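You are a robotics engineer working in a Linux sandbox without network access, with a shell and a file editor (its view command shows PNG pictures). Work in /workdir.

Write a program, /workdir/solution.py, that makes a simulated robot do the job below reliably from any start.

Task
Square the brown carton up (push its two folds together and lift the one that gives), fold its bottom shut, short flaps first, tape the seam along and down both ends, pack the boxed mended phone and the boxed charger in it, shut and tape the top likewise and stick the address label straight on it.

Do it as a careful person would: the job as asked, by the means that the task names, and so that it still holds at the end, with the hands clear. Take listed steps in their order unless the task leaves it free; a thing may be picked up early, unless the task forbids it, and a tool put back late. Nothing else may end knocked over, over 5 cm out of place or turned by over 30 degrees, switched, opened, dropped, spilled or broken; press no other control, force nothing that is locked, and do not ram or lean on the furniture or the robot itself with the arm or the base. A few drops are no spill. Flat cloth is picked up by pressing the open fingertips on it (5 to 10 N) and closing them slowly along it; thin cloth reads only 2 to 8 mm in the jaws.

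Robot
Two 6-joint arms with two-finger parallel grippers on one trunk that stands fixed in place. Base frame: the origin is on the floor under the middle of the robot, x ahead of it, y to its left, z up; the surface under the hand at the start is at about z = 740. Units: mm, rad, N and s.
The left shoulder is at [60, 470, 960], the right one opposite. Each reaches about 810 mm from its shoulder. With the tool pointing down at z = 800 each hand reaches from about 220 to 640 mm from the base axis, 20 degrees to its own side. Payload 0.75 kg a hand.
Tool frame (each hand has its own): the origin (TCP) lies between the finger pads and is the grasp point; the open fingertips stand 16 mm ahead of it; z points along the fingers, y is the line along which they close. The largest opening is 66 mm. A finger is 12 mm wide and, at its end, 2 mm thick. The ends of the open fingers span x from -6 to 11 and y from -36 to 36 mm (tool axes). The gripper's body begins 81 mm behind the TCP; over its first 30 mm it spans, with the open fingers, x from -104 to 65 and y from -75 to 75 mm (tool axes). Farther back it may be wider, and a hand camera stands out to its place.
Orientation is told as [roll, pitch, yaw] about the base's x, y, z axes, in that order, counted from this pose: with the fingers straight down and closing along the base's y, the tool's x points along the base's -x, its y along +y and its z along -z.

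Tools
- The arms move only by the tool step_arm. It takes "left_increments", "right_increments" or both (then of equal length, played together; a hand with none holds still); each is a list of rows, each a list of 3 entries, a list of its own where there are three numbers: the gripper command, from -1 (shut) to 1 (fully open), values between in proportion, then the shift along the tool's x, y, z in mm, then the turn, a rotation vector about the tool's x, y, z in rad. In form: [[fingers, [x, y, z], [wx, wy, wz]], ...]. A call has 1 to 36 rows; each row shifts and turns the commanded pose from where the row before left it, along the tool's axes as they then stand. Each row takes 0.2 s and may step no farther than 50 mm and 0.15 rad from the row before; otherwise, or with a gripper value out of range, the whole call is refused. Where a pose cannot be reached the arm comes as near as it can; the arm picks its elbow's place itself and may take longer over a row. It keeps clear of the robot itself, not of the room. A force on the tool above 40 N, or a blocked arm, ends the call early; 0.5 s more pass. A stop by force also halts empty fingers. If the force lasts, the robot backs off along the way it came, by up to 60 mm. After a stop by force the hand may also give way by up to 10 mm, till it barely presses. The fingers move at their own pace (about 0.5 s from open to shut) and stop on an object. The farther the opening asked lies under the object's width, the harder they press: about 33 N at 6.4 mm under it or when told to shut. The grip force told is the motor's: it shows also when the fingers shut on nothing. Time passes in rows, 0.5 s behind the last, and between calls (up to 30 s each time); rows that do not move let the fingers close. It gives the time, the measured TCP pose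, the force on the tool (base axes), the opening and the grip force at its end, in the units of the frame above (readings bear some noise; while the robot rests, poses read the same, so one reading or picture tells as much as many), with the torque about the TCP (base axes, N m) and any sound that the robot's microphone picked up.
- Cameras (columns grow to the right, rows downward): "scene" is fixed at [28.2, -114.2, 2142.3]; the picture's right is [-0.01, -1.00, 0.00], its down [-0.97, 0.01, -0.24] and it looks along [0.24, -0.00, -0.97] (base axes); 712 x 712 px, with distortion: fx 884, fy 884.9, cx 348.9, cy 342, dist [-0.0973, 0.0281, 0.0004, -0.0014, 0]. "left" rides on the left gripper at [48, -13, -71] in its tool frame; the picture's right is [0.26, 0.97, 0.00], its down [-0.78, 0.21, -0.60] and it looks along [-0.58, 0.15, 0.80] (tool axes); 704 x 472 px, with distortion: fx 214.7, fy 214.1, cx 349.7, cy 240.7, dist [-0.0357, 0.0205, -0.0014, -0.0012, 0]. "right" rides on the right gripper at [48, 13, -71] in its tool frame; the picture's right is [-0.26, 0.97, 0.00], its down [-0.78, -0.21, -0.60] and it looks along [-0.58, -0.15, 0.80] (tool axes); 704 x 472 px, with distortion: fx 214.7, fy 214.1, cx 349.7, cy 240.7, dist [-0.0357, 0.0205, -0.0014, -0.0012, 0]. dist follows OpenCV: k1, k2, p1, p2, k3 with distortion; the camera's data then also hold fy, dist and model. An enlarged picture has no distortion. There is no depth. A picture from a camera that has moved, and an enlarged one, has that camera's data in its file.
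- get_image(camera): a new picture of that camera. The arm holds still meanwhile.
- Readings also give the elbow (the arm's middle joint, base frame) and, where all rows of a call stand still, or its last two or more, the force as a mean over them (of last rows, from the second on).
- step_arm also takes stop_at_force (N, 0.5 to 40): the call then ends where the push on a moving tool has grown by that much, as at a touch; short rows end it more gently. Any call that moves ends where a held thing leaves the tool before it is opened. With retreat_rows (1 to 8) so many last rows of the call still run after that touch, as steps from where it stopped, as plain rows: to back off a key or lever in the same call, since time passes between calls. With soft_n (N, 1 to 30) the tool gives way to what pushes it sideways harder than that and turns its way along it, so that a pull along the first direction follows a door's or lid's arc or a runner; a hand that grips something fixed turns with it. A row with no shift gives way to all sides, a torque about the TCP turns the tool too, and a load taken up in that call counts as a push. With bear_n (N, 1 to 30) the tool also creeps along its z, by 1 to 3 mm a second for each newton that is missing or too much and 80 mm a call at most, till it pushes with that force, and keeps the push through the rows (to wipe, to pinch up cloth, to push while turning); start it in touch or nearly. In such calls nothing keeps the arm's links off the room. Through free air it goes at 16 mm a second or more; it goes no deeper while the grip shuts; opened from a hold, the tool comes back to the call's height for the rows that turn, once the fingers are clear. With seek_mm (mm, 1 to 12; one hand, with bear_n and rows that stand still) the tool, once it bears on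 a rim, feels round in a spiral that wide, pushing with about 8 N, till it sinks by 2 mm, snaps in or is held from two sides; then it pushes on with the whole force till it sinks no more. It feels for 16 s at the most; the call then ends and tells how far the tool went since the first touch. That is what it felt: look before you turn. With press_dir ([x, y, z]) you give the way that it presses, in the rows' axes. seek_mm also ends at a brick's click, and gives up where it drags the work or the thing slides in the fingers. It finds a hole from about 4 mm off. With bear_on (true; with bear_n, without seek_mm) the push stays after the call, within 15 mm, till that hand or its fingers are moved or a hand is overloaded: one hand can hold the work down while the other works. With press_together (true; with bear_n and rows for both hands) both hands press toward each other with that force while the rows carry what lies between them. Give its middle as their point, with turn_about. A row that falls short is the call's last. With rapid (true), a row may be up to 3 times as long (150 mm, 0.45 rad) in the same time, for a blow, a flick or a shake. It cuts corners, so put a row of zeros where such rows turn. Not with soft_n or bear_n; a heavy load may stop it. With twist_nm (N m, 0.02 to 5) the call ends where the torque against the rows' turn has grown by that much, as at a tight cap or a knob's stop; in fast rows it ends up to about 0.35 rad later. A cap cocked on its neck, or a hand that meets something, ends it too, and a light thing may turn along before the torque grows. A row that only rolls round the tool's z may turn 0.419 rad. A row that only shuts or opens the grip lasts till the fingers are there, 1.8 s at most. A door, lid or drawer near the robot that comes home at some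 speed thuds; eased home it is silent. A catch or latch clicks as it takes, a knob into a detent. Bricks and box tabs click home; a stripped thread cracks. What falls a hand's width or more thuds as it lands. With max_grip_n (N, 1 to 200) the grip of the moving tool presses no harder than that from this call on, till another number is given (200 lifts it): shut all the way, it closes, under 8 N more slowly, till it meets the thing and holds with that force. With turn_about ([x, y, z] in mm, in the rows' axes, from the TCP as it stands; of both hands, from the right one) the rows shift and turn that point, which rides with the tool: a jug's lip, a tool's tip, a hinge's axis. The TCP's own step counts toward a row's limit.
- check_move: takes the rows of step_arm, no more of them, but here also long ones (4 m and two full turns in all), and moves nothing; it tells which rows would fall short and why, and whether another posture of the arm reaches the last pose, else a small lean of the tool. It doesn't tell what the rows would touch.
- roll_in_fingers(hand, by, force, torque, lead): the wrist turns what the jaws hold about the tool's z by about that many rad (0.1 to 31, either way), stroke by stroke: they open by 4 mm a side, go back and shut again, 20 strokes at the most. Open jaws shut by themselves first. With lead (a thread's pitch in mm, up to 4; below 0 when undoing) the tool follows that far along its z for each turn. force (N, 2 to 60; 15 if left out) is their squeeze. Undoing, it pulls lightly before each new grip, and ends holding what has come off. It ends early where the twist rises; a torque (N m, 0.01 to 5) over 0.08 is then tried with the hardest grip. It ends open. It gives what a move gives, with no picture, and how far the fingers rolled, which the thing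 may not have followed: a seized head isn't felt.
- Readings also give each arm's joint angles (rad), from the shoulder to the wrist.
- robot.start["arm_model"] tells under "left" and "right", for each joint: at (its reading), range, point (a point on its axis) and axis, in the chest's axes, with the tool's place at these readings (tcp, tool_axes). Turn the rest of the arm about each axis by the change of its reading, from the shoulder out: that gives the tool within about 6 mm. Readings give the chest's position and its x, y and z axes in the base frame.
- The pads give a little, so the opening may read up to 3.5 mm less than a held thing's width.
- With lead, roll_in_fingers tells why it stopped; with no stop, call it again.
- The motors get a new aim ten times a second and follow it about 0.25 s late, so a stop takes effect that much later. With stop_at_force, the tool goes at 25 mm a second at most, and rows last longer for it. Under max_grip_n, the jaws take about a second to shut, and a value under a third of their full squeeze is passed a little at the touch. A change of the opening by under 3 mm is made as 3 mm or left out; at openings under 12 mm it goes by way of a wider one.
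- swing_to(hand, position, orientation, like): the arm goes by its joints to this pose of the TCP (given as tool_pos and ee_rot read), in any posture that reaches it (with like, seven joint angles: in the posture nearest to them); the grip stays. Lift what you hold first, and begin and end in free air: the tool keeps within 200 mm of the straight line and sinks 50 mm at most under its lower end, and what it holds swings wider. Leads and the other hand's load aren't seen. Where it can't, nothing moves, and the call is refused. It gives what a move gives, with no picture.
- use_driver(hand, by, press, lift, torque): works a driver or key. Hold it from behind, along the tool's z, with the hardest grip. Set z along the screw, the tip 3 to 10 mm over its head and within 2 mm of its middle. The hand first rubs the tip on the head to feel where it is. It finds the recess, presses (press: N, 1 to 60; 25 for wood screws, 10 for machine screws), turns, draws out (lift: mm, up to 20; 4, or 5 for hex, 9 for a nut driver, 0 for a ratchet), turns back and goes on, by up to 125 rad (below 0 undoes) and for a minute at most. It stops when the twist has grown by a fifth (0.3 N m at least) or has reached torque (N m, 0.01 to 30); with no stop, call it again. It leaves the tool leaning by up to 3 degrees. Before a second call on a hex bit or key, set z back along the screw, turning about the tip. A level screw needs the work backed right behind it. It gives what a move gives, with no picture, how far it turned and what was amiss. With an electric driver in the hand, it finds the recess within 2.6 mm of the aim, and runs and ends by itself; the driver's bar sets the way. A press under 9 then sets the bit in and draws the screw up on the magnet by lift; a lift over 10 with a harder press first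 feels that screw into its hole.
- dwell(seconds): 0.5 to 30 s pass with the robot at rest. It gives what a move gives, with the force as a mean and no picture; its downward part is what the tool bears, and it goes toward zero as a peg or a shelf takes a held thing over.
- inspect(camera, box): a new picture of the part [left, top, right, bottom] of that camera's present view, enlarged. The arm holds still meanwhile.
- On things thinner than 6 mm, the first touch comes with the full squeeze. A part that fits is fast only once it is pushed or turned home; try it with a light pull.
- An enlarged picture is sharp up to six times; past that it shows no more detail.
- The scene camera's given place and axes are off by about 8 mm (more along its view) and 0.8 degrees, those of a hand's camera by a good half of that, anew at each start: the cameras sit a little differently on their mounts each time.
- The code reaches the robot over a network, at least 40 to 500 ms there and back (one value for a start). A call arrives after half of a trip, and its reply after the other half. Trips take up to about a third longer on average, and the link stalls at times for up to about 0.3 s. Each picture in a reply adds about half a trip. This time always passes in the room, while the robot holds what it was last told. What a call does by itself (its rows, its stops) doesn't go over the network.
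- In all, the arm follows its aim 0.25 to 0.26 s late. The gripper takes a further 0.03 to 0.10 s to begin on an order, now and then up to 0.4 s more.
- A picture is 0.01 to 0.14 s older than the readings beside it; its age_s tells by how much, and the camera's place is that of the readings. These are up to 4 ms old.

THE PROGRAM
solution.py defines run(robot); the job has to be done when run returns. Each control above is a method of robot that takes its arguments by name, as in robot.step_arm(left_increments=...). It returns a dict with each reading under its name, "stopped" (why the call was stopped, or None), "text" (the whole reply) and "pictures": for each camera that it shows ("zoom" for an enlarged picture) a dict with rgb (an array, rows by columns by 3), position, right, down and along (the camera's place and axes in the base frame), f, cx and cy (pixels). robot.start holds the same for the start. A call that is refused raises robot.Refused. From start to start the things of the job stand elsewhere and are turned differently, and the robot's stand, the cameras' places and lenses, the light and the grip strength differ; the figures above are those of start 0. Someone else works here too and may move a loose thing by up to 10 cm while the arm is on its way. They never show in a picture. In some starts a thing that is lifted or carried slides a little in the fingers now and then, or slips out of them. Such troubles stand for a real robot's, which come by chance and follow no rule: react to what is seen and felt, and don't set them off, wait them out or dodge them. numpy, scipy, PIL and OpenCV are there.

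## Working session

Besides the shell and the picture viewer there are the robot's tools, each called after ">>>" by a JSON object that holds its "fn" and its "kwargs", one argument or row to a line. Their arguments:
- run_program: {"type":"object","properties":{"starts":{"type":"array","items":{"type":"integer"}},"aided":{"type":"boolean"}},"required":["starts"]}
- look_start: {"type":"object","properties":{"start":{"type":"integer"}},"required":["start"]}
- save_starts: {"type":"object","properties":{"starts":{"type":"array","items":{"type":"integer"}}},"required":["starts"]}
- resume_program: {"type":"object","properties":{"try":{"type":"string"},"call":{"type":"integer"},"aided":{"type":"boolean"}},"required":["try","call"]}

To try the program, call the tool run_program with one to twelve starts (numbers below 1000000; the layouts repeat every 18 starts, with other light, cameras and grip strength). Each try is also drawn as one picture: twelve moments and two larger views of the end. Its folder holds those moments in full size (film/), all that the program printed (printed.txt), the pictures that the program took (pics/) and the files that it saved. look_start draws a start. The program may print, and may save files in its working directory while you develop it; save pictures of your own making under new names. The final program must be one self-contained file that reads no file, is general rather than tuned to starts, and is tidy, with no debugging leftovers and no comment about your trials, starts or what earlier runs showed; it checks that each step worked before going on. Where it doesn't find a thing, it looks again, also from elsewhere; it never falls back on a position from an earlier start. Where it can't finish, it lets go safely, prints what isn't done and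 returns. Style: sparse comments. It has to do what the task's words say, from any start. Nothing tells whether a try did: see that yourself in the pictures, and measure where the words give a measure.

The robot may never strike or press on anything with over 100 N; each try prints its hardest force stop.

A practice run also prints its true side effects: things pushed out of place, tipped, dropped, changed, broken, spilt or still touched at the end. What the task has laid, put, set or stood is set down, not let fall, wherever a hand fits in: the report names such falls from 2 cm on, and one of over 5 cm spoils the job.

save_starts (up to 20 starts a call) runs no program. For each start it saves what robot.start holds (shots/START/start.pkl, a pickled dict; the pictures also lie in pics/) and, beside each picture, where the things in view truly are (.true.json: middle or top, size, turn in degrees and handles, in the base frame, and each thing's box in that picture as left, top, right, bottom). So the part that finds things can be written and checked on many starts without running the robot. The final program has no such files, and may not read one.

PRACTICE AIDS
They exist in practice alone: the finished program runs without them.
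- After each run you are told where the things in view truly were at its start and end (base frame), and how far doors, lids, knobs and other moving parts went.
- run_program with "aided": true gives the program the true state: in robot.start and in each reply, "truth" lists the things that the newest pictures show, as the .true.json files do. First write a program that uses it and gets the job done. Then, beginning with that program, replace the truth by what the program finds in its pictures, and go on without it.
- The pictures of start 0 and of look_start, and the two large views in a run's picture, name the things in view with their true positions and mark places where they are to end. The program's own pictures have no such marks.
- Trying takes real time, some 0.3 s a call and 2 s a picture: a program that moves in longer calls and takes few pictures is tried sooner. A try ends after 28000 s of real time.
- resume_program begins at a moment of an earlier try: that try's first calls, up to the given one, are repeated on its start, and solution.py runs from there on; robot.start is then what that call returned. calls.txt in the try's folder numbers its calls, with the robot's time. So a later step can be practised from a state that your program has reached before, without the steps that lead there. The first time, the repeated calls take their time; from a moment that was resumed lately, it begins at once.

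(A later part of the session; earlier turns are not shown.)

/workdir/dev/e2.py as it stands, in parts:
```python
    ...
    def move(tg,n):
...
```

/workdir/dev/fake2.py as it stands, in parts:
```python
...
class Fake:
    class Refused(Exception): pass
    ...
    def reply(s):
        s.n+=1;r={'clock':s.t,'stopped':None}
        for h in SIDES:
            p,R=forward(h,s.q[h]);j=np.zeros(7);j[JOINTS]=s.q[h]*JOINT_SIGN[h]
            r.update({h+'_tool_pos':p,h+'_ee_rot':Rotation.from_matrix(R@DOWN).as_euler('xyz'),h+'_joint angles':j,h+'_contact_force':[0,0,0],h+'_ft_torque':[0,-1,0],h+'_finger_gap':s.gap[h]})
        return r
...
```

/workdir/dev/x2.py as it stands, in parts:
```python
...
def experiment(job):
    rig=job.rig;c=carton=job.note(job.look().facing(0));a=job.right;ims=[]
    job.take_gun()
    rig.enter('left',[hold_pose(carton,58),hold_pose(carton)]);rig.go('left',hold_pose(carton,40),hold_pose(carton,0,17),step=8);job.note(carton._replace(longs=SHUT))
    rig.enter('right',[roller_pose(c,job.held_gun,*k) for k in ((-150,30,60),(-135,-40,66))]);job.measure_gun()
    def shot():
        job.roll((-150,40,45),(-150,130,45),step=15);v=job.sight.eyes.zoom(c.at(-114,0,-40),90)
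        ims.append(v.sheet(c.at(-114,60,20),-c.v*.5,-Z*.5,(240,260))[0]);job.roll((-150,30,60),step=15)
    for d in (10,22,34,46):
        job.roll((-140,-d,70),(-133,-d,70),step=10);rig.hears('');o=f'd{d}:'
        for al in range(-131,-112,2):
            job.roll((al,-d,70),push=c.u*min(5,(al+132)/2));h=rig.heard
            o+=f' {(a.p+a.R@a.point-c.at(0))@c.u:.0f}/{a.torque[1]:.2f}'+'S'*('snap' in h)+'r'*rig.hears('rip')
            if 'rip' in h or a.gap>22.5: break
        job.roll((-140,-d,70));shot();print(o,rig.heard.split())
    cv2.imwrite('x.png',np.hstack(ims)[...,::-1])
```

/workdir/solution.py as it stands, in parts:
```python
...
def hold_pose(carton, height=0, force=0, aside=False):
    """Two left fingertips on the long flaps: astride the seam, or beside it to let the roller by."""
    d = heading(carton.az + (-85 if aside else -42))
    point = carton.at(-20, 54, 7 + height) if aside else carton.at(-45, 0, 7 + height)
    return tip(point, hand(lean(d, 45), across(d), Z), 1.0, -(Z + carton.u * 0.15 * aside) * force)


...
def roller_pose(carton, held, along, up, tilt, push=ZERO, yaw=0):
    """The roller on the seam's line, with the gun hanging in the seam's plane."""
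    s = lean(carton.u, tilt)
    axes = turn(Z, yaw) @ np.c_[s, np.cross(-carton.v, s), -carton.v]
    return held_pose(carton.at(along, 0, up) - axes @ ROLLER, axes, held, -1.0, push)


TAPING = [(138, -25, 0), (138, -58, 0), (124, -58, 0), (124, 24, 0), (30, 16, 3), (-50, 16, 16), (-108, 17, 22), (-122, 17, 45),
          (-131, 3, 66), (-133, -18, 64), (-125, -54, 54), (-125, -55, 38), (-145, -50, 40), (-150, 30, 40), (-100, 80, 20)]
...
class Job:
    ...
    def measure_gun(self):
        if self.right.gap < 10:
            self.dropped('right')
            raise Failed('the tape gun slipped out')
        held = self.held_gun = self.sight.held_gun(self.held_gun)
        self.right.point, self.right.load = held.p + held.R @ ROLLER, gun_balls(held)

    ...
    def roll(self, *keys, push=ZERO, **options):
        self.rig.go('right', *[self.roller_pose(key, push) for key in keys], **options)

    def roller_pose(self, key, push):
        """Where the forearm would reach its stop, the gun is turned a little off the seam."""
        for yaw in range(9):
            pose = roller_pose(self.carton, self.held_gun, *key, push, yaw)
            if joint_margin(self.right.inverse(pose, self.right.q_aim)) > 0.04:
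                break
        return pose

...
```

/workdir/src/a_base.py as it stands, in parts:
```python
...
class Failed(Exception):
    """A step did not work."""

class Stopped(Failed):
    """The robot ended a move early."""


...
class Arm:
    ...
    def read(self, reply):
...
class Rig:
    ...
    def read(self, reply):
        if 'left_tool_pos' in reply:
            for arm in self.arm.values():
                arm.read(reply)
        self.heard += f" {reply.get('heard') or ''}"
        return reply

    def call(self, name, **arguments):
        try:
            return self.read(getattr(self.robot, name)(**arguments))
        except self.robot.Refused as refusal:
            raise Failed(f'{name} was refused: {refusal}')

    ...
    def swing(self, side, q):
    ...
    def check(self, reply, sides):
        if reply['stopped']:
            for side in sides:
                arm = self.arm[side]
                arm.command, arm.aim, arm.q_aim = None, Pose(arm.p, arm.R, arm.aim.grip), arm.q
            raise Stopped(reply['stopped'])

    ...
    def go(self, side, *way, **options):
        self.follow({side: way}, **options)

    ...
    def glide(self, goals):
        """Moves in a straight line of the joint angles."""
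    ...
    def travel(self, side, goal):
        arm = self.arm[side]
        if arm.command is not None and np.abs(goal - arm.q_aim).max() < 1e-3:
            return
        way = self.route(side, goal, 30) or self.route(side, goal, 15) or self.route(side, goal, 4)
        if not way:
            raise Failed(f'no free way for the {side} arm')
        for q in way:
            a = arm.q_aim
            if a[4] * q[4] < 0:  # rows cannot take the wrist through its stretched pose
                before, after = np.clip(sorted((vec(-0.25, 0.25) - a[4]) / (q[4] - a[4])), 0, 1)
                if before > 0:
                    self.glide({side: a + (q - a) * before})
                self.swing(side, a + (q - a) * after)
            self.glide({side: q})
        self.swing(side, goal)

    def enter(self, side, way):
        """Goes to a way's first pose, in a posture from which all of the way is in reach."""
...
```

```bash
cd /workdir && cat runs/067_start8/log.txt | tail -20; tail -32 runs/067_start8/calls.txt | cut -c1-220; cat b.sh dev/harness.py
```

```text
229 step 15 t480 r[394 -566 871] e[-3 -1 -4] F[0 0 -2] Ty0.24 g21.8  
230 step 20 t484 r[418 -462 1101] e[0 -0 -7] F[-0 -0 -8] Ty0.13 g21.8  
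231 gun in hand [4 -1 -3] [0 2 1]
231 SEE held_gun  0.0s
232 step 1 t486 l[226 564 1140] e[-1 -0 -1] F[0 -1 2] Ty0.14 g65.9  
233 step 35 t494 l[333 -140 993] e[-1 0 0] F[-2 10 -1] Ty0.10 g65.9  
235 step 8 t497 l[333 -141 935] e[-2 -0 0] F[1 -7 17] Ty0.08 g65.9  
236 step 4 t498 r[446 -455 1110] e[-2 0 0] F[0 -1 -7] Ty0.20 g21.8  
237 step 4 t500 r[475 -457 1122] e[-2 -1 -1] F[0 -1 -7] Ty0.23 g21.8  
238 step 4 t501 r[501 -464 1152] e[-1 -2 1] F[1 -1 -7] Ty0.23 g21.8  
239 step 4 t503 r[520 -474 1198] e[-2 -2 3] F[1 0 -8] Ty0.18 g21.8  
240 step 4 t504 r[526 -482 1259] e[-4 -0 4] F[1 -1 -8] Ty0.17 g21.8  
241 step 2 t505 r[524 -488 1295] e[-5 -0 5] F[2 -0 -7] Ty0.11 g21.8  
242 step 4 t507 r[484 -363 1305] e[-4 -3 4] F[6 -0 -0] Ty0.04 g21.8  
243 step 4 t508 r[414 -264 1306] e[-0 -2 3] F[5 2 0] Ty0.10 g21.8  
244 step 2 t509 r[371 -229 1302] e[-0 -3 -1] F[6 1 -0] Ty0.17 g21.8  
246 step 2 t512 r[35 -203 1177] e[-1 1 -2] F[1 4 -1] Ty0.33 g21.8  
247 step 2 t514 r[28 -194 1152] e[-2 0 -3] F[-1 -2 -2] Ty0.25 g21.8  
248 swing_to REFUSED swing_to was refused: it found no way there; nothing moved
248 FAILED swing_to was refused: it found no way there; nothing moved call:279<call:1796<swing:300<travel:455<enter:467<experiment:1953<<lambda>:1947<step:1934
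216 462.8 s swing_to
217 466.1 s step_arm
218 466.9 s swing_to
219 467.1 s inspect
220 467.3 s inspect
221 467.5 s inspect
222 468.8 s step_arm
223 471.6 s step_arm
224 472.5 s swing_to
225 472.6 s inspect
226 472.8 s get_image
227 474.7 s step_arm
228 476.0 s step_arm
229 479.6 s step_arm
230 484.3 s step_arm
231 484.5 s get_image
232 485.8 s step_arm
233 493.5 s step_arm
234 494.4 s swing_to
235 496.6 s step_arm
236 498.3 s step_arm
237 499.8 s step_arm
238 501.2 s step_arm
239 502.6 s step_arm
240 504.1 s step_arm
241 505.1 s step_arm
242 506.6 s step_arm
243 508.0 s step_arm
244 509.2 s step_arm
245 511.3 s swing_to
246 512.4 s step_arm
247 513.7 s step_arm
#!/bin/bash
# ./b.sh [-r RUN STEP] [python assignments]   builds the practice program
cd /workdir; R="RESUME=None"
if [ "$1" = -r ]; then
  f=$(find runs/$2* -name "mark_$3.pkl" | head -1)
  R=$(python3 -c "
import base64,pickle,sys,zlib
b=open('$f','rb').read();print('RESUME=%r'%base64.b64encode(zlib.compress(b)));print('$f call',pickle.loads(b)[1],file=sys.stderr)")
  shift 3
fi
(cat src/*.py dev/harness.py; echo "$R"; echo "TRUTH=True;UNTIL=99;SHOW=(2,5,7,10,14,16)"; for a in "$@"; do echo "$a"; done) > solution.py; python3 -m py_compile solution.py; date


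# ---- practice harness
import pickle,base64,time,traceback
LOG=open('log.txt','w') if not globals().get('OFFLINE') else open('/tmp/log.txt','w')
T={};NOW={};SHOTS=[];N=[0]
def log(*a): print(N[0],*a,file=LOG,flush=True)
def fm(v): return '['+' '.join(f'{x:.0f}' for x in np.ravel(v))+']'
def fc(c):
    if isinstance(c,Lying): return f'L({c.x:.0f},{c.y:.0f},{c.az:.0f}) th{c.angle:.1f}'
    if isinstance(c,Standing): return f'S({c.x:.0f},{c.y:.0f},{c.az:.0f}) z{c.level:.0f} s{fm(c.shorts)} l{fm(c.longs)} k{c.skew:.1f}'
    return str(c)
def absorb(r):
    if r.get('truth'):
        NOW.clear()
        for t in r['truth']: NOW[t['name'].replace('brown carton ','')]=t
        T.update(NOW)
_call=Rig.call
def call(self,name,**k):
    try: r=_call(self,name,**k)
    except Failed as e: N[0]+=REFUSED_COUNTS;log(name,'REFUSED',e);raise
    N[0]+=1;absorb(r)
    if name in('step_arm','dwell'):
        sides=[s for s in SIDES if s+'_increments' in k or name=='dwell'];self.pending=(name,sides,len(k.get(sides[0]+'_increments',[])),r.get('heard'),r['stopped'],r.get('clock'))
        if r['stopped'] or name=='dwell' or 'max_grip_n' in k: flush(self)
    elif r.get('stopped') or r.get('heard'): log(name,r.get('stopped'),r.get('heard'))
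    return r
REFUSED_COUNTS=1
def flush(rig):
    p=rig.__dict__.pop('pending',None)
    if p: log(p[0][:4],p[2],f't{p[5]:.0f}',' '.join(f'{s[0]}{fm(a.p)} e{fm(a.lag())} F{fm(a.force)} Ty{a.torque[1]:.2f} g{a.gap:.1f}' for s in p[1] for a in [rig.arm[s]]),p[3] or '',p[4] or '')
_play=Rig.play
def play(self,paths,**o):
    for side in paths:
        if self.arm[side].command is None: self.swing(side,self.arm[side].q)
    size=4 if any(self.arm[s].weight>3 for s in paths) else 36
    self.rows(*next(iter(paths.items())))
    for i in range(0,min(map(len,paths.values())),size): _play(self,{s:p[i:i+size] for s,p in paths.items()},**o);flush(self)
Rig.call,Rig.play=call,play
_view=Eyes.view
def view(self,picture,camera):
    v=_view(self,picture,camera);v.n=N[0];SHOTS.append(v);return v
Eyes.view=view
def true_carton(guess):
    t=T['brown carton'];P=lambda k:vec(*NOW[k]['pivot'])
    th=next((a+b*NOW[k]['now'] for k,a,b in(('left wall',0,1),('right wall',0,1),('back wall',180,-1)) if k in NOW),None)
    if th is None: th=T['left wall']['now']
    if t['tilt']<20 and t['centre'][2]<760: return Lying(*t['centre'][:2],t['yaw'],th)
    if abs(t['tilt']-90)>12: raise Failed(f'carton tumbled {t}')
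    c=vec(*t['centre']);e='bottom' if c[2]>830 else 'top';w=heading(t['yaw']);n=across(w);n=n*np.sign(n@(vec(*T['inside']['top'])-c))
    cs,sn=cos_sin(th);m=c+n*76.8*sn+w*75*cs;az=guess.az+wrap(t['yaw']-guess.az,180);u,v=heading(az),heading(az+90)
    longs,shorts=list(getattr(guess,'longs',(0,0))),list(getattr(guess,'shorts',(0,0)))
    for k,d,axis,out in(('front',-n,v,longs),('back',n,v,longs),('left',-w,u,shorts),('right',w,u,shorts)):
        if f'{k} {e} flap' in NOW: out[int(d@axis>0)]=NOW[f'{k} {e} flap']['now']
    return Standing(*m[:2],az,RIM_ON_FLAPS if e=='bottom' else RIM_UPRIGHT,tuple(shorts),tuple(longs),(90-th)*np.sign((w@u)*(n@v)))
NAMES={'charger':'boxed charger','phone':'boxed mended phone'}
def true_item(name):
    t=T[NAMES[name]];half=ITEMS[name]/2
    if t['tilt']>45: half=half[[0,2,1]]
    return Box(vec(*t['centre']),turn(Z,t['yaw']),half)
def true_gun():
    t=T['red tape gun'];Q=turn(Z,t['yaw']);return Frame(vec(*t['centre'])-Q@GUN_MIDDLE,Q)
def true_label():
    t=T['address label'];return Frame(vec(*t['centre']),turn(Z,wrap(t['yaw']+90,180)))
LEAF={0:(647,-265,-84),1:(662,-332,-97),2:(640,-92,-89),3:(777,-137,-90),4:(673,-162,-90),5:(605,-293,-91),11:(697,-210,-90),12:(660,-280,-89),13:(580,-105,-90),15:(712,-155,-93)}
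class Free:
    def __init__(s,front,caddy): s.front,s.caddy=front,caddy
    def __call__(s,p): return p[:,0].min()>s.front-5 and gaps_to([s.caddy],p*vec(1,1,0,1)+vec(0,0,760,0))[0]>5
class TrueSight:
    def __init__(s,rig): s.rig,s.eyes=rig,Eyes(rig);absorb(rig.robot.start)
    def shots(s,centre,half,*hands):
        seen={};s.eyes.zoom(centre,half);seen.update(NOW)
        for h in hands: s.eyes.picture(h);seen.update(NOW)
        NOW.update(seen)
    def survey(s):
        s.eyes.calibrate();s.eyes.picture('scene');gun=true_gun();g=gun.p+gun.R@GUN_MIDDLE;label=true_label();t=T['leaflet']
        x,y,_=vec(*t['centre'])-heading(t['yaw']+90)*96;R=turn(Z,t['yaw']+90)@turn(Y,36);c=T['brown carton']
        return Layout(Lying(*c['centre'][:2],c['yaw'],2),{k:true_item(k) for k in ITEMS},gun,label,
            dict(feeder=feeder_box(label),leaflet=Box(vec(x,y,TABLE)+R[:,2]*164+R[:,0]*20,R,vec(24,212,166))),g[0]-190,Free(g[0]-190,flat_box(g[0]-3,g[1]+911,0,270,225,790)))
    def carton(s,guess): s.shots(guess.hull().centre,260);return true_carton(guess)
    def still_there(s,c): s.shots(c.hull().centre,260,*SIDES);t=true_carton(c);return t.off(c)<8
    def item(s,name,guess): s.shots(guess.centre,170);return true_item(name)
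    def item_still_there(s,name,b): s.shots(b.centre,170,'left');return norm(true_item(name).centre-b.centre)<6
    def held_item(s,name,held,half):
        a=s.rig.arm['left'];s.eyes.picture('left');t=T[NAMES[name]];p=a.R.T@(vec(*t['centre'])-a.p);log('held',name,fm(p-held.p),t['yaw'],t['tilt'])
        return Frame(p,held.R) if norm(p-held.p)>6 else held
    def inside(s,name,c):
        s.shots(c.at(0),170);t=T[NAMES[name]];d=vec(*t['centre'])-c.at(0);print('  ',name,'at',fm([d@c.u,d@c.v,t['centre'][2]]),t['yaw'],t['tilt']);return abs(d@c.u)<110 and abs(d@c.v)<75
    def gun(s,c): s.shots(c,230);return true_gun()
    def gun_still_there(s,gun): s.shots(gun.p+gun.R@GUN_MIDDLE,230,'right');return norm(true_gun().p-gun.p)<6
    def held_gun(s,held):
        a=s.rig.arm['right'];s.eyes.picture('right');t=T['red tape gun'];c,h=(a.R.T@(vec(*p)-a.p) for p in(t['centre'],t['handles'][0]));d=DOWN@(c-h)
        G=DOWN@turn(Y,-np.degrees(np.arctan2(d[2],d[0])))@turn(Z,np.degrees(np.arctan2(d[1],np.hypot(d[0],d[2])))-10.3)
        log('gun in hand',fm(c-G@GUN_MIDDLE-SQUARE_HOLD.p),fm(np.degrees(rotvec(DOWN@G))));return Frame(c-G@GUN_MIDDLE,G)
    def taped(s,c): s.shots(c.at(0),170);return min(c.longs)>85
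    def label(s,box): s.shots(box.centre,150);return true_label()
    def label_still_there(s,l): s.shots(l.p,150,'left');return norm(true_label().p-l.p)<6
    def held_label(s,pose): s.shots(pose.p,170,'left')
    def labelled(s,c):
        s.shots(c.at(0),170);t=T['address label'];d=vec(*t['centre'])-c.at(0);print('   label',fm([d@c.u,d@c.v,d[2]]),'skew',round(wrap(t['yaw']+90-c.az,180),1),t['tilt'],t['foot_top_z']);return True
def plain(x):
    if hasattr(x,'_fields'): return (type(x).__name__,[plain(k) for k in x],'nt')
    if isinstance(x,dict): return {k:plain(v) for k,v in x.items()}
    if isinstance(x,(tuple,list)): return type(x)(plain(k) for k in x)
    if type(x).__name__ in('Job','Rig','Arm','Planner','Eyes','View','Free','Sight','TrueSight','Recorded'): return (type(x).__name__,id(x),'ref')
    return x
def freeze(root,skip=('robot','rgb','swept','cache')):
    objs={}
    def walk(x):
        if isinstance(x,dict): [walk(v) for v in x.values()]
        elif isinstance(x,(tuple,list)): [walk(v) for v in x]
        elif isinstance(plain(x),tuple) and id(x) not in objs:
            d={k:v for k,v in x.__dict__.items() if k not in skip};objs[id(x)]=plain(d);walk(d)
    walk(root);return plain(root),objs
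def thaw(frozen):
    root,objs=frozen;made={}
    def up(x):
        if isinstance(x,tuple) and len(x)==3 and isinstance(x[2],str) and x[2]=='nt': return globals()[x[0]](*[up(k) for k in x[1]])
        if isinstance(x,tuple) and len(x)==3 and isinstance(x[2],str) and x[2]=='ref':
            if x[1] not in made: c=globals()[x[0]];made[x[1]]=o=c.__new__(c);o.__dict__.update(up(objs[x[1]]))
            return made[x[1]]
        if isinstance(x,dict): return {k:up(v) for k,v in x.items()}
        if isinstance(x,(tuple,list)): return type(x)(up(k) for k in x)
        return x
    return up(root)
RECORD=[]
class Recorded:
    def __init__(s,inner): s.inner=inner
    def __getattr__(s,k):
        if k=='inner' or k.startswith('__'): raise AttributeError(k)
        f=getattr(s.inner,k)
        if not callable(f): return f
        def g(*a):
            SHOTS.clear();r=None;t0=time.process_time()
            try: r=f(*a);return r
            finally:
                log('SEE',k,fc(r) if k=='carton' else r if isinstance(r,(bool,np.bool_)) else '',f'{time.process_time()-t0:.1f}s')
                RECORD.append(freeze(dict(kind=k,args=a,result=r,views=list(SHOTS),arm=s.inner.rig.arm,truth=dict(NOW),step=STEP[0])))
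        return g
STEP=[0]
def run(robot):
    global Sight
    if TRUTH: Sight=TrueSight
    first=0
    if RESUME:
        import zlib
        first,N[0],known,st=pickle.loads(zlib.decompress(base64.b64decode(RESUME)));job=thaw(st);T.update(known);job.rig.robot=robot;job.rig.boxes=job.planner.boxes;job.planner.swept=[]
        job.sight=job.sight.inner
        if type(job.sight) is not Sight: s=Sight.__new__(Sight);s.__dict__.update(job.sight.__dict__);job.sight=s
    else: job=Job(robot)
    job.sight=Recorded(job.sight);steps=job.steps();t0=time.process_time();line=[]
    try:
        for k in range(first,min(len(steps),UNTIL)):
            STEP[0]=k
            if k: pickle.dump((k,N[0],T,freeze(job)),open(f'mark_{k}.pkl','wb'))
            log('==== STEP',k,steps[k][0])
            def step():
                try: steps[k][1]()
                except Failed as e: log('FAILED',e,'<'.join(f'{f.name}:{f.lineno}' for f in traceback.extract_tb(e.__traceback__)[::-1]));print(f'  @{N[0]} step {k}',end=' ');raise
            job.attempt(step);log('DONE',fc(job.carton))
            if k in SHOW: print(k,fc(job.carton))
        else:
            if UNTIL<len(steps): pickle.dump((UNTIL,N[0],T,freeze(job)),open(f'mark_{UNTIL}.pkl','wb'))
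    except Failed: print('NOT DONE from',k,steps[k][0])
    finally: pickle.dump(RECORD,open('record.pkl','wb'));print('calls',N[0],'cpu',round(time.process_time()-t0))
```

```bash
cd /workdir && cat src/d_plan.py src/e_fit.py src/f_sight.py
```

```text
# ---------------------------------------------------------------- planning

Layout = namedtuple('Layout', 'flat items gun label boxes front free')
Spots = namedtuple('Spots', 'flat stood bottom taped flipped pack top')
SPLAYED, SHUT, LABEL_ASIDE, LABEL_SKEWS = (-20, -20), (90, 90), 30, (0, -10, -20)
PLAIN_GRASPS = [(0, 12, 0), (180, 12, 0)]
ALL_GRASPS = [(way_round, tilt, roll) for tilt, roll, way_round in product((12, 25, 38), (0, -12, 12), (0, 180))]
PREFERRED = Spots(Lying(365, -120, -90, 2), Standing(380, -110, -90, RIM_ON_FLAPS), Standing(375, -150, 2, RIM_ON_FLAPS),
                  Standing(375, -150, 2, RIM_ON_FLAPS, SHUT, SHUT), Standing(380, -110, 0, RIM_UPRIGHT),
                  Standing(340, 0, -90, RIM_UPRIGHT, longs=SPLAYED), Standing(385, -150, 1, RIM_UPRIGHT))


def shortfall(value, wanted, unit_):
    return (np.maximum(wanted - value, 0) / unit_) ** 2


class Planner:
    """Chooses where on the table each stage is done, so that the hands reach it and keep off things."""

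    def __init__(self, rig, layout):
        self.arm, self.layout = rig.arm, layout
        self.boxes = dict(layout.boxes, platform=PLATFORM, **gun_boxes(layout.gun))
        self.swept, self.room = [], None

    def way(self, side, way, load=None, skip=(), more=(), room=20):
        """The cost of a hand's way: little room in the joints, or little room to things."""
        arm = self.arm[side]
        q = max(arm.along(way), key=lambda q: joint_margin(q).min())
        balls = arm.balls(q, way[0].grip, load).reshape(-1, 4)
        self.swept.append(balls)
        boxes = [box for name, box in self.boxes.items() if name not in skip] + list(more)
        return shortfall(joint_margin(q).min(), 0.25, 0.08) + shortfall(gaps_to(boxes, balls), room, 8).sum()

    def ways(self, pairs):
        return sum(self.way(side, way) for side, way in zip(SIDES, zip(*pairs)))

    def bodies(self, hulls):
        balls = np.vstack([outline(hull) for hull in hulls])
        self.swept.append(balls)
        return shortfall(gaps_to(self.boxes.values(), balls), 20, 6).sum()

    def rests(self, carton, overhang):
        near = outline(carton.hull(), 999)[:, 0].min()
        return self.bodies([carton.hull()]) + shortfall(near, self.layout.front - overhang, 8)

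    def choose(self, options, cost):
        """The cheapest option, with a liking for the early ones, and its cost."""
        mark = len(self.swept)
        best = options[np.argmin([cost(option) + 0.3 * k for k, option in enumerate(options)])]
        del self.swept[mark:]
        return best, cost(best)

    def drag_grasp(self, flat, goal):
        return self.choose([(az, tilt, mount) for tilt, az, mount in product((33, 45), (-70, -50, -90), (1, -1))],
                           lambda grasp: self.ways([drag_poses(flat.towards(goal, t), grasp) for t in (0, 0.5, 1)]))

    def fold_mount(self, flat):
        return self.choose((1, -1), lambda mount: self.ways([fold_poses(flat, *k, mount) for k in [(2, -20, 28, 12)] + RAISING[3::3]]))

    def swivel_mount(self, side, carton, goal, flap):
        return self.choose((1, -1), lambda mount: self.way(side, [swivel_pose(carton, goal, flap, mount, t, 60 * (t in (0, 1)))[0]
                                                                  for t in np.linspace(0, 1, 5)]))

    def label_skew(self, carton):
        label, place = self.layout.label, carton.at(0, LABEL_ASIDE, CARD)
        costs = [self.way('left', [label_pose(label.p, label.R[:, 0], skew, *k, 0) for k in ((-30, 50, 30), (15, 0, 15))], skip=['feeder'])
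                 + self.way('left', [label_pose(place, carton.u, skew, *k, 24, -0.6) for k in ((15, 70), (15, 5), (-30, 30))])
                 + abs(skew) / 40 for skew in LABEL_SKEWS]
        return LABEL_SKEWS[np.argmin(costs)], min(costs)

    def squaring(self, flat):
        slide = [self.layout.flat.towards(flat, t) for t in (0.5, 1)]
        return (self.fold_mount(flat)[1] + self.rests(flat, 35) + self.bodies([k.hull() for k in slide]) / 4
                + self.way('right', [top_pose(flat, 100, 10, 12, 1), top_pose(flat, 100, 10, 12), top_pose(flat, 131, 8)]))

    def standing(self, flat, stood):
        poses, hulls = standing_way(flat._replace(angle=90), stood)
        return self.ways(poses) + self.bodies(hulls[3:-2:2])

    def shorts(self, carton):
        return self.ways([short_poses(carton, *k) for k in ((0, 60, 35), (90,), (170,))]) + self.rests(carton, 10)

    def swivel(self, side, carton, goal, flap):
        hulls = [swivel_pose(carton, goal, flap, 1, t)[1] for t in np.linspace(0, 1, 7)[1:-1]]
        near = min(outline(hull, 999)[:, 0].min() for hull in hulls)
        return self.swivel_mount(side, carton, goal, flap)[1] + self.bodies(hulls) + shortfall(near, self.layout.front - 25, 8)

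    def sealing(self, carton):
        way = [roller_pose(carton, SQUARE_HOLD, *k, yaw=-1) for k in TAPING]
        stretch = max(norm((pose.p - SHOULDER['right'])[:2]) for pose in way)
        return (self.ways([long_poses(carton, *k) for k in ((-20, 55, 45), (90,))]) + self.rests(carton, 0)
                + self.way('left', [hold_pose(carton, 58), hold_pose(carton), hold_pose(carton, aside=True)])
                + self.way('right', way, gun_balls(), skip=('gun', 'roll')) + shortfall(-stretch, -585, 12))

    def flipping(self, taped, flipped):
        poses, hulls = flipping_way(taped, flipped)
        return (self.ways(poses) + self.bodies(hulls[3:-2:2]) + self.rests(flipped._replace(longs=SPLAYED), 10)
                + self.ways([splay_poses(flipped, *k) for k in SPLAYING[::3]]))

    def packing(self, carton):
        way = [item_grasp(Box(carton.at(*k), turn(Z, carton.az + 90), ITEMS['phone'] / 2), *PLAIN_GRASPS[0])[0]
               for k in ((-18, 0, 115), (38, 0, -70))]
        return (self.shorts(carton) + self.way('left', way, skip=ITEMS)
                + sum(self.grasp(name, self.boxes[name], carton.hull())[1] for name in ITEMS if name in self.boxes))

    def labelling(self, carton):
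        return self.sealing(carton) + self.label_skew(carton)[1] + self.way('right', [dab_pose(carton, a, LABEL_ASIDE, 40) for a in (-40, 40)])

    def packed(self, stage):
        """A stage's cost when the items no longer lie on the table."""
        def cost(*spots):
            boxes, self.boxes = self.boxes, {name: box for name, box in self.boxes.items() if name not in ITEMS}
            total, self.boxes = stage(*spots), boxes
            return total
        return cost

    def stages(self):
        """Each stage's cost, with the spots that it depends on."""
        return [(self.squaring, 0), (self.standing, 0, 1), (self.shorts, 1), (lambda a, b: self.swivel('right', a, b, 0), 1, 2),
                (self.sealing, 2), (lambda a, b: a.off(b) / 20, 2, 3), (self.flipping, 3, 4),
                (lambda a, b: self.swivel('left', a._replace(longs=SPLAYED), b.facing(90), 1), 4, 5),
                (self.packing, 5), (self.packed(lambda a, b: self.swivel('left', a.facing(90), b, 1)), 5, 6),
                (self.packed(self.labelling), 6)]

    def improve(self, spots, steps, span):
        spots, known = list(spots), {}

        def cost(k, spot):
            trial = spots[:k] + [spot] + spots[k + 1:]
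            total = (spot.off(PREFERRED[k]) / 100) ** 2 + ((spot.az - PREFERRED[k].az) / 15) ** 2
            for i, (stage, *needs) in enumerate(self.stages()):
                if k in needs:
                    key = (i, *[trial[n] for n in needs])
                    if key not in known:
                        known[key] = stage(*key[1:])
                    total += known[key]
            self.swept.clear()
            return total

        for step, k in product(steps, range(len(spots))):
            spot, offsets = spots[k], np.arange(-span, span + 1) * step
            spot = min([spot._replace(x=spot.x + dx, y=spot.y + dy) for dx in (0, step, -step) for dy in offsets], key=lambda s: cost(k, s))
            spots[k] = min([spot._replace(az=spot.az + d) for d in (0, 2.5, -2.5)], key=lambda s: cost(k, s))
        return Spots(*spots)

    def grasp(self, name, item, hull, options=PLAIN_GRASPS):
        def cost(option):
            pose = item_grasp(item, *option)[0]
            return (self.way('left', [moved(pose, Z * 70), pose], skip=[name], more=[hull], room=10)
                    + 0.5 * (1 + pose.R[:, 0] @ heading(-20)))
        return self.choose(options, cost)

    def parking(self, name, item, carton):
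        """Where an item is out of the work's way; where it lies, if that will do."""
        others = [box for other, box in self.boxes.items() if other != name]
        if gaps_to([item], self.room)[0] > 12 and self.grasp(name, item, carton.hull())[1] < 3:
            return item
        best = np.inf, None
        places = [item._replace(centre=vec(x, y, item.centre[2]), R=turn(Z, az))
                  for x, y, az in product(range(210, 560, 15), range(60, 480, 15), (0, -30, -60, -90, 30, 60))]
        for place in sorted(places, key=lambda place: norm(place.centre - item.centre)):
            cost = norm(place.centre - item.centre) / 100
            if cost > best[0]:
                break
            rim = np.vstack([outline(place._replace(half=half), 15) for half in (place.half + 5, vec(25, 50, 5))])
            if self.layout.free(rim):
                cost += shortfall(gaps_to(others, rim), 15, 6).sum()
                if cost < best[0]:
                    cost += shortfall(gaps_to([place], self.room)[0], 20, 12)
                if cost < best[0]:
                    best = min(best, (cost + self.grasp(name, place, carton.hull())[1], place), key=lambda k: k[0])
        if best[1] is None:
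            raise Failed(f'no room to set the {name} aside')
        return best[1]

    def arrange(self):
        """The carton's spots, and the items' places meanwhile."""
        spots = self.improve(self.improve(PREFERRED, (40, 40), 4), (20, 20, 10), 1)
        for stage, *needs in self.stages()[:9]:
            stage(*[spots[n] for n in needs])
        room = np.vstack(self.swept)
        self.room = room[room[:, 2] - room[:, 3] < TABLE + 80]
        for name in ('phone', 'charger'):
            self.boxes[name] = self.parking(name, self.layout.items[name], spots.pack)
        spots = self.improve(spots, (10, 10, 10), 1)
        return spots, {name: self.boxes.pop(name) for name in ITEMS}


# ----------------------------------------------- fitting shapes to pictures

CORNERS = np.array(list(product((-1, 1), repeat=3)))
EDGES = np.array([(i, j) for i in range(8) for j in range(i) if i ^ j in (1, 2, 4)])

Shape = namedtuple('Shape', 'boxes lines', defaults=(np.zeros((0, 2, 3)),))
Fit = namedtuple('Fit', 'x score count')


def segments(shape):
    return np.vstack([shape.lines] + [(box.centre + CORNERS * box.half @ box.R.T)[EDGES] for box in shape.boxes])


def ring(centre, R, radius, count=16):
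    points = centre + np.array([heading(a) for a in np.linspace(0, 360, count + 1)]) * radius @ R.T
    return np.stack([points[:-1], points[1:]], 1)


def hidden(points, eye, boxes, balls=()):
    """Which points lie behind boxes or balls."""
    out = np.zeros(len(points), bool)
    for box in boxes:
        t = (np.outer([-1, 1], np.maximum(box.half - 0.4, 0))[:, None] - (points - box.centre) @ box.R) / ((eye - points) @ box.R + 1e-9)
        out |= np.maximum(t.min(0).max(-1), 0) < np.minimum(t.max(0).min(-1), 1)
    rays = unit(points - eye)
    for *centre, radius in balls:
        along = np.clip(rays @ (centre - eye), 0, norm(points - eye))
        out |= norm(eye + rays * along[:, None] - centre) < radius
    return out


def tones(rgb):
    """Brightness and two colour differences, all independent of the light's strength."""
    r, g, b = np.moveaxis(np.log(cv2.GaussianBlur(rgb.astype(np.float32), (0, 0), 0.7) + 15), -1, 0)
    return np.dstack([(r + g + b) / 3, 2 * (r - g), 1.2 * (g - b)])


def sample(image, pixels):
    flat = pixels.reshape(-1, 2).astype(np.float32)
    padded = np.vstack([flat, np.zeros((-len(flat) % 1000, 2), np.float32)]).reshape(-1, 1000, 2)
    values = cv2.remap(image, padded, None, cv2.INTER_LINEAR).reshape(padded.shape[0] * 1000, -1)
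    return values[:len(flat)].reshape(pixels.shape[:-1] + (-1,))


class Edges:
    """The edges in a view; image replaces its colours, and what the balls cover is left out."""

    def __init__(self, view, image=None, balls=(), faint=0.012):
        self.view, self.balls, self.faint = view, balls, faint
        self.image = tones(view.rgb) if image is None else image.astype(np.float32).reshape(*image.shape[:2], -1)

    def pieces(self, shape, length):
        """The shape's edges in short pieces: the segment and the stretch of it for each one that is in view."""
        lines = segments(shape)
        counts = np.round(norm(lines[:, 1] - lines[:, 0]) / length + 0.1).astype(int)
        index = np.repeat(np.arange(len(lines)), counts)
        t = (np.concatenate([np.arange(n) for n in counts])[:, None] + np.linspace(0.1, 0.9, 9)) / counts[index, None]
        points = on_lines(lines, index, t[:, ::4])
        pixels = self.view.project(points)
        seen = (self.view.inside(pixels, 4).all(1) & (norm(pixels[:, 2] - pixels[:, 0]) > 4)
                & ~hidden(points.reshape(-1, 3), self.view.c, shape.boxes, self.balls).reshape(-1, 3).any(1))
        if len(shape.boxes) > 1:
            seen &= (gaps_to(shape.boxes, np.c_[points[:, 1], np.zeros(len(t))][:, None]) < 0.5).sum(1) < 2
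        return index[seen], t[seen]

    def peaks(self, pixels, normals, reach):
        """Offsets and strengths of the edges that run along each piece."""
        offsets = np.arange(-reach - 2, reach + 3)
        profile = sample(self.image, pixels[:, :, None] + normals[:, None, None] * offsets[:, None]).mean(1)
        slope = norm(profile[:, 2:] - profile[:, :-2]) / 2
        before, here, after = slope[:, :-2], slope[:, 1:-1], slope[:, 2:]
        strength = (here > before) * (here >= after) * here ** 2 / (here ** 2 + self.faint ** 2)
        places = offsets[2:-2] + np.clip((after - before) / (4 * here - 2 * after - 2 * before + 1e-9), -0.5, 0.5)
        best = np.argsort(-strength, 1)[:, :8]
        return np.take_along_axis(places, best, 1), np.take_along_axis(strength, best, 1)

    def linearised(self, shapes, reach, length):
        """Per piece: how it shifts from the first shape to the others, and the edges near it."""
        index, t = self.pieces(shapes[0], length)
        if not len(index):
            return None
        pixels = self.view.project(on_lines(segments(shapes[0]), index, t))
        normals = unit(pixels[:, -1] - pixels[:, 0]) @ [[0, 1], [-1, 0]]
        shifts = [((self.view.project(on_lines(segments(shape), index, t[:, 4:5]))[:, 0] - pixels[:, 4]) * normals).sum(1)
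                  for shape in shapes[1:]]
        return np.array(shifts).reshape(-1, len(index)).T, *self.peaks(pixels, normals, reach)

    def directions(self, blur):
        """Each pixel's nearby edges as a vector of twice their angle."""
        smooth = cv2.GaussianBlur(self.image, (0, 0), 1).reshape(self.image.shape)
        dy, dx = np.gradient(smooth, axis=(0, 1))
        tensor = cv2.GaussianBlur(np.dstack([dx * dx - dy * dy, 2 * dx * dy, dx * dx + dy * dy])
                                  .reshape(*dx.shape[:2], 3, -1).sum(-1), (0, 0), 1.5)
        return cv2.GaussianBlur(tensor[..., :2] / (tensor[..., 2:] + self.faint ** 2), (0, 0), blur)


def on_lines(lines, index, t):
    return lines[index, None, 0] + (lines[index, None, 1] - lines[index, None, 0]) * t[..., None]


def refine(pictures, shape, x, spread, rounds=((14, 2.5), (8, 1.5), (5, 0.9)), length=12, guess=None):
    """The parameters near x at which the shape's edges best lie on those of the pictures."""
    random, spread = np.random.default_rng(0), vec(*spread)
    x, guess = vec(*x), vec(*x if guess is None else guess)
    for reach, width in rounds:
        shapes = [shape(*x + dx) for dx in np.vstack([0 * x, np.diag(spread * 0.05)])]
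        parts = [part for picture in pictures for part in [picture.linearised(shapes, reach, length)] if part]
        if not parts:
            return Fit(x, 0, 0)
        J, places, strengths = map(np.vstack, zip(*parts))
        grid = np.arange(-4 * reach - 4, 4 * reach + 5) / 4
        table = (strengths[..., None] * np.exp(-0.5 * ((grid - places[..., None]) / width) ** 2)).max(1)
        table[:, [0, -1]] = 0

        def support(steps):
            columns = np.clip(np.rint((steps @ J.T / 0.05 - grid[0]) * 4).astype(int), 0, len(grid) - 1)
            return table[np.arange(len(J)), columns].sum(-1)

        step, scatter = 0 * x, np.eye(len(x)) * min(1, reach / 10) ** 2
        for _ in range(9):
            steps = np.vstack([step, random.multivariate_normal(step, scatter, 500)])
            gain = support(steps) - 0.5 * ((steps + (x - guess) / spread) ** 2).sum(1)
            best = steps[np.argsort(-gain)[:40]]
            step, scatter = best[0], np.cov(best.T) * 1.2 + np.eye(len(x)) * 1e-5
        x = x + step * spread
    return Fit(x, support(step) / len(J), len(J))


def search(picture, shape, place, reach, turns, count=4, step=5):
    """The likeliest x, y and azimuth around a place for a shape that keeps its form."""
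    view, centre = picture.view, vec(*place[:2], 0)
    index, t = picture.pieces(shape, 12)
    ends = on_lines(segments(shape), index, t[:, 3:6:2])[::len(index) // 150 + 1] - centre
    field = picture.directions(0.5 * step * view.f[0] / norm(view.c - centre - Z * TABLE))
    offsets = np.arange(-(reach // step), reach // step + 1) * step
    shifts = np.array([centre + vec(dx, dy, 0) for dx, dy in product(offsets, repeat=2)])
    found = []
    for angle in turns:
        points = ends @ turn(Z, angle).T
        dx, dy = unit(np.diff(view.project(points + centre), axis=1)[:, 0]).T
        scores = (sample(field, view.project(points.mean(1) + shifts[:, None])) * np.c_[dy * dy - dx * dx, -2 * dx * dy]).sum((1, 2))
        found += [(scores[k], *shifts[k, :2], place[2] + angle) for k in np.argsort(-scores)[:25]]
    out = []
    for _, *x in sorted(found, reverse=True):
        if len(out) < count and all(norm((vec(*x) - other) * (1, 1, 1.5)) > 2.5 * step for other in out):
            out.append(x)
    return out


# ------------------------------------------------------------------- sight

def carton_shape(middle, u, v, angle, upper, lower):
    """Walls and flaps as slabs; the flaps' angles go -u, +u, -v, +v."""
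    up, boxes = np.cross(u, v), []
    w = u * cos_sin(angle)[0] + v * cos_sin(angle)[1]
    side = np.cross(w, up)
    walls = [(u * HALF_LONG * s, side * s, w, HALF_WIDE, CARD) for s in (-1, 1)] + [(w * HALF_WIDE * s, v * s, u, HALF_LONG, 0) for s in (-1, 1)]
    for (offset, out, along, half, drop), *angles in zip(walls, upper, lower):
        centre = middle + offset + out * CARD / 2
        boxes.append(Box(centre, np.array([along, out, up]).T, vec(half + 1.5, CARD / 2, HALF_HIGH - drop)))
        for end, (c, s) in zip((up, -up), map(cos_sin, angles)):
            d = end * c - out * s
            boxes.append(Box(centre + end * (HALF_HIGH - drop) + d * 38, np.array([along, out * c + end * s, d]).T,
                             vec(half - 3, CARD / 2, 38)))
    return Shape(boxes)


def lying_shape(x, y, az, angle):
    c, s = cos_sin(angle)
    return carton_shape(vec(x, y, TABLE + CARD + HALF_WIDE * s) + heading(az) * HALF_WIDE * c, heading(az), Z, angle, [0] * 4, [0] * 4)


def standing_shape(level, x, y, az, skew, *flaps):
    return carton_shape(vec(x, y, level - HALF_HIGH), heading(az), heading(az + 90), 90 - skew, flaps, [90 * (level == RIM_UPRIGHT)] * 4)
```

```bash
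cd /workdir && cat dev/sub.py && python3 - <<'E'
import re
p='src/a_base.py';s=open(p).read()
s=s.replace('''class Stopped(Failed):
    """The robot ended a move early."""
''','''class Refused(Failed):
    """The robot did not begin a move."""
''')
s=s.replace("raise Failed(f'{name} was refused: {refusal}')","raise Refused(f'{name} was refused: {refusal}')")
s=s.replace("raise Stopped(reply['stopped'])","raise Failed(reply['stopped'])")
s=s.replace('''            self.glide({side: q})
        self.swing(side, goal)
''','''            self.glide({side: q})
        with suppress(Refused):  # brings the robot's own aim back in line with ours
            self.swing(side, goal)
''')
open(p,'w').write(s)
p='dev/x2.py';s=open(p).read()
s=s.replace("rig.enter('right',[roller_pose(c,job.held_gun,*k) for k in ((-150,30,60),(-135,-40,66))]);job.measure_gun()","rig.enter('right',[roller_pose(c,job.held_gun,*k) for k in [(108,60,0)]+TAPING]);rig.go('left', hold_pose(carton, 25), hold_pose(carton, 20, aside=True), hold_pose(carton, 0, 20, True), step=10);job.roll((-100,70,30),(-150,30,60));job.measure_gun()")
open(p,'w').write(s)
E
grep -n Stopped src/* dev/harness.py; ./b.sh -r 065_start8 7 'UNTIL=8' 'SHOW=()'; cat dev/x2.py >> solution.py
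```

```text
import glob
def sub(a,b,all=False):
    hits=[f for f in glob.glob('/workdir/src/*.py')+['/workdir/dev/harness.py'] if a in open(f).read()]
    assert len(hits)==1 or all and hits,(hits,a)
    for f in hits:
        s=open(f).read();assert all or s.count(a)==1,(s.count(a),a);open(f,'w').write(s.replace(a,b))
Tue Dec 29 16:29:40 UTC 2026runs/065_start8/mark_7.pkl call 219
```

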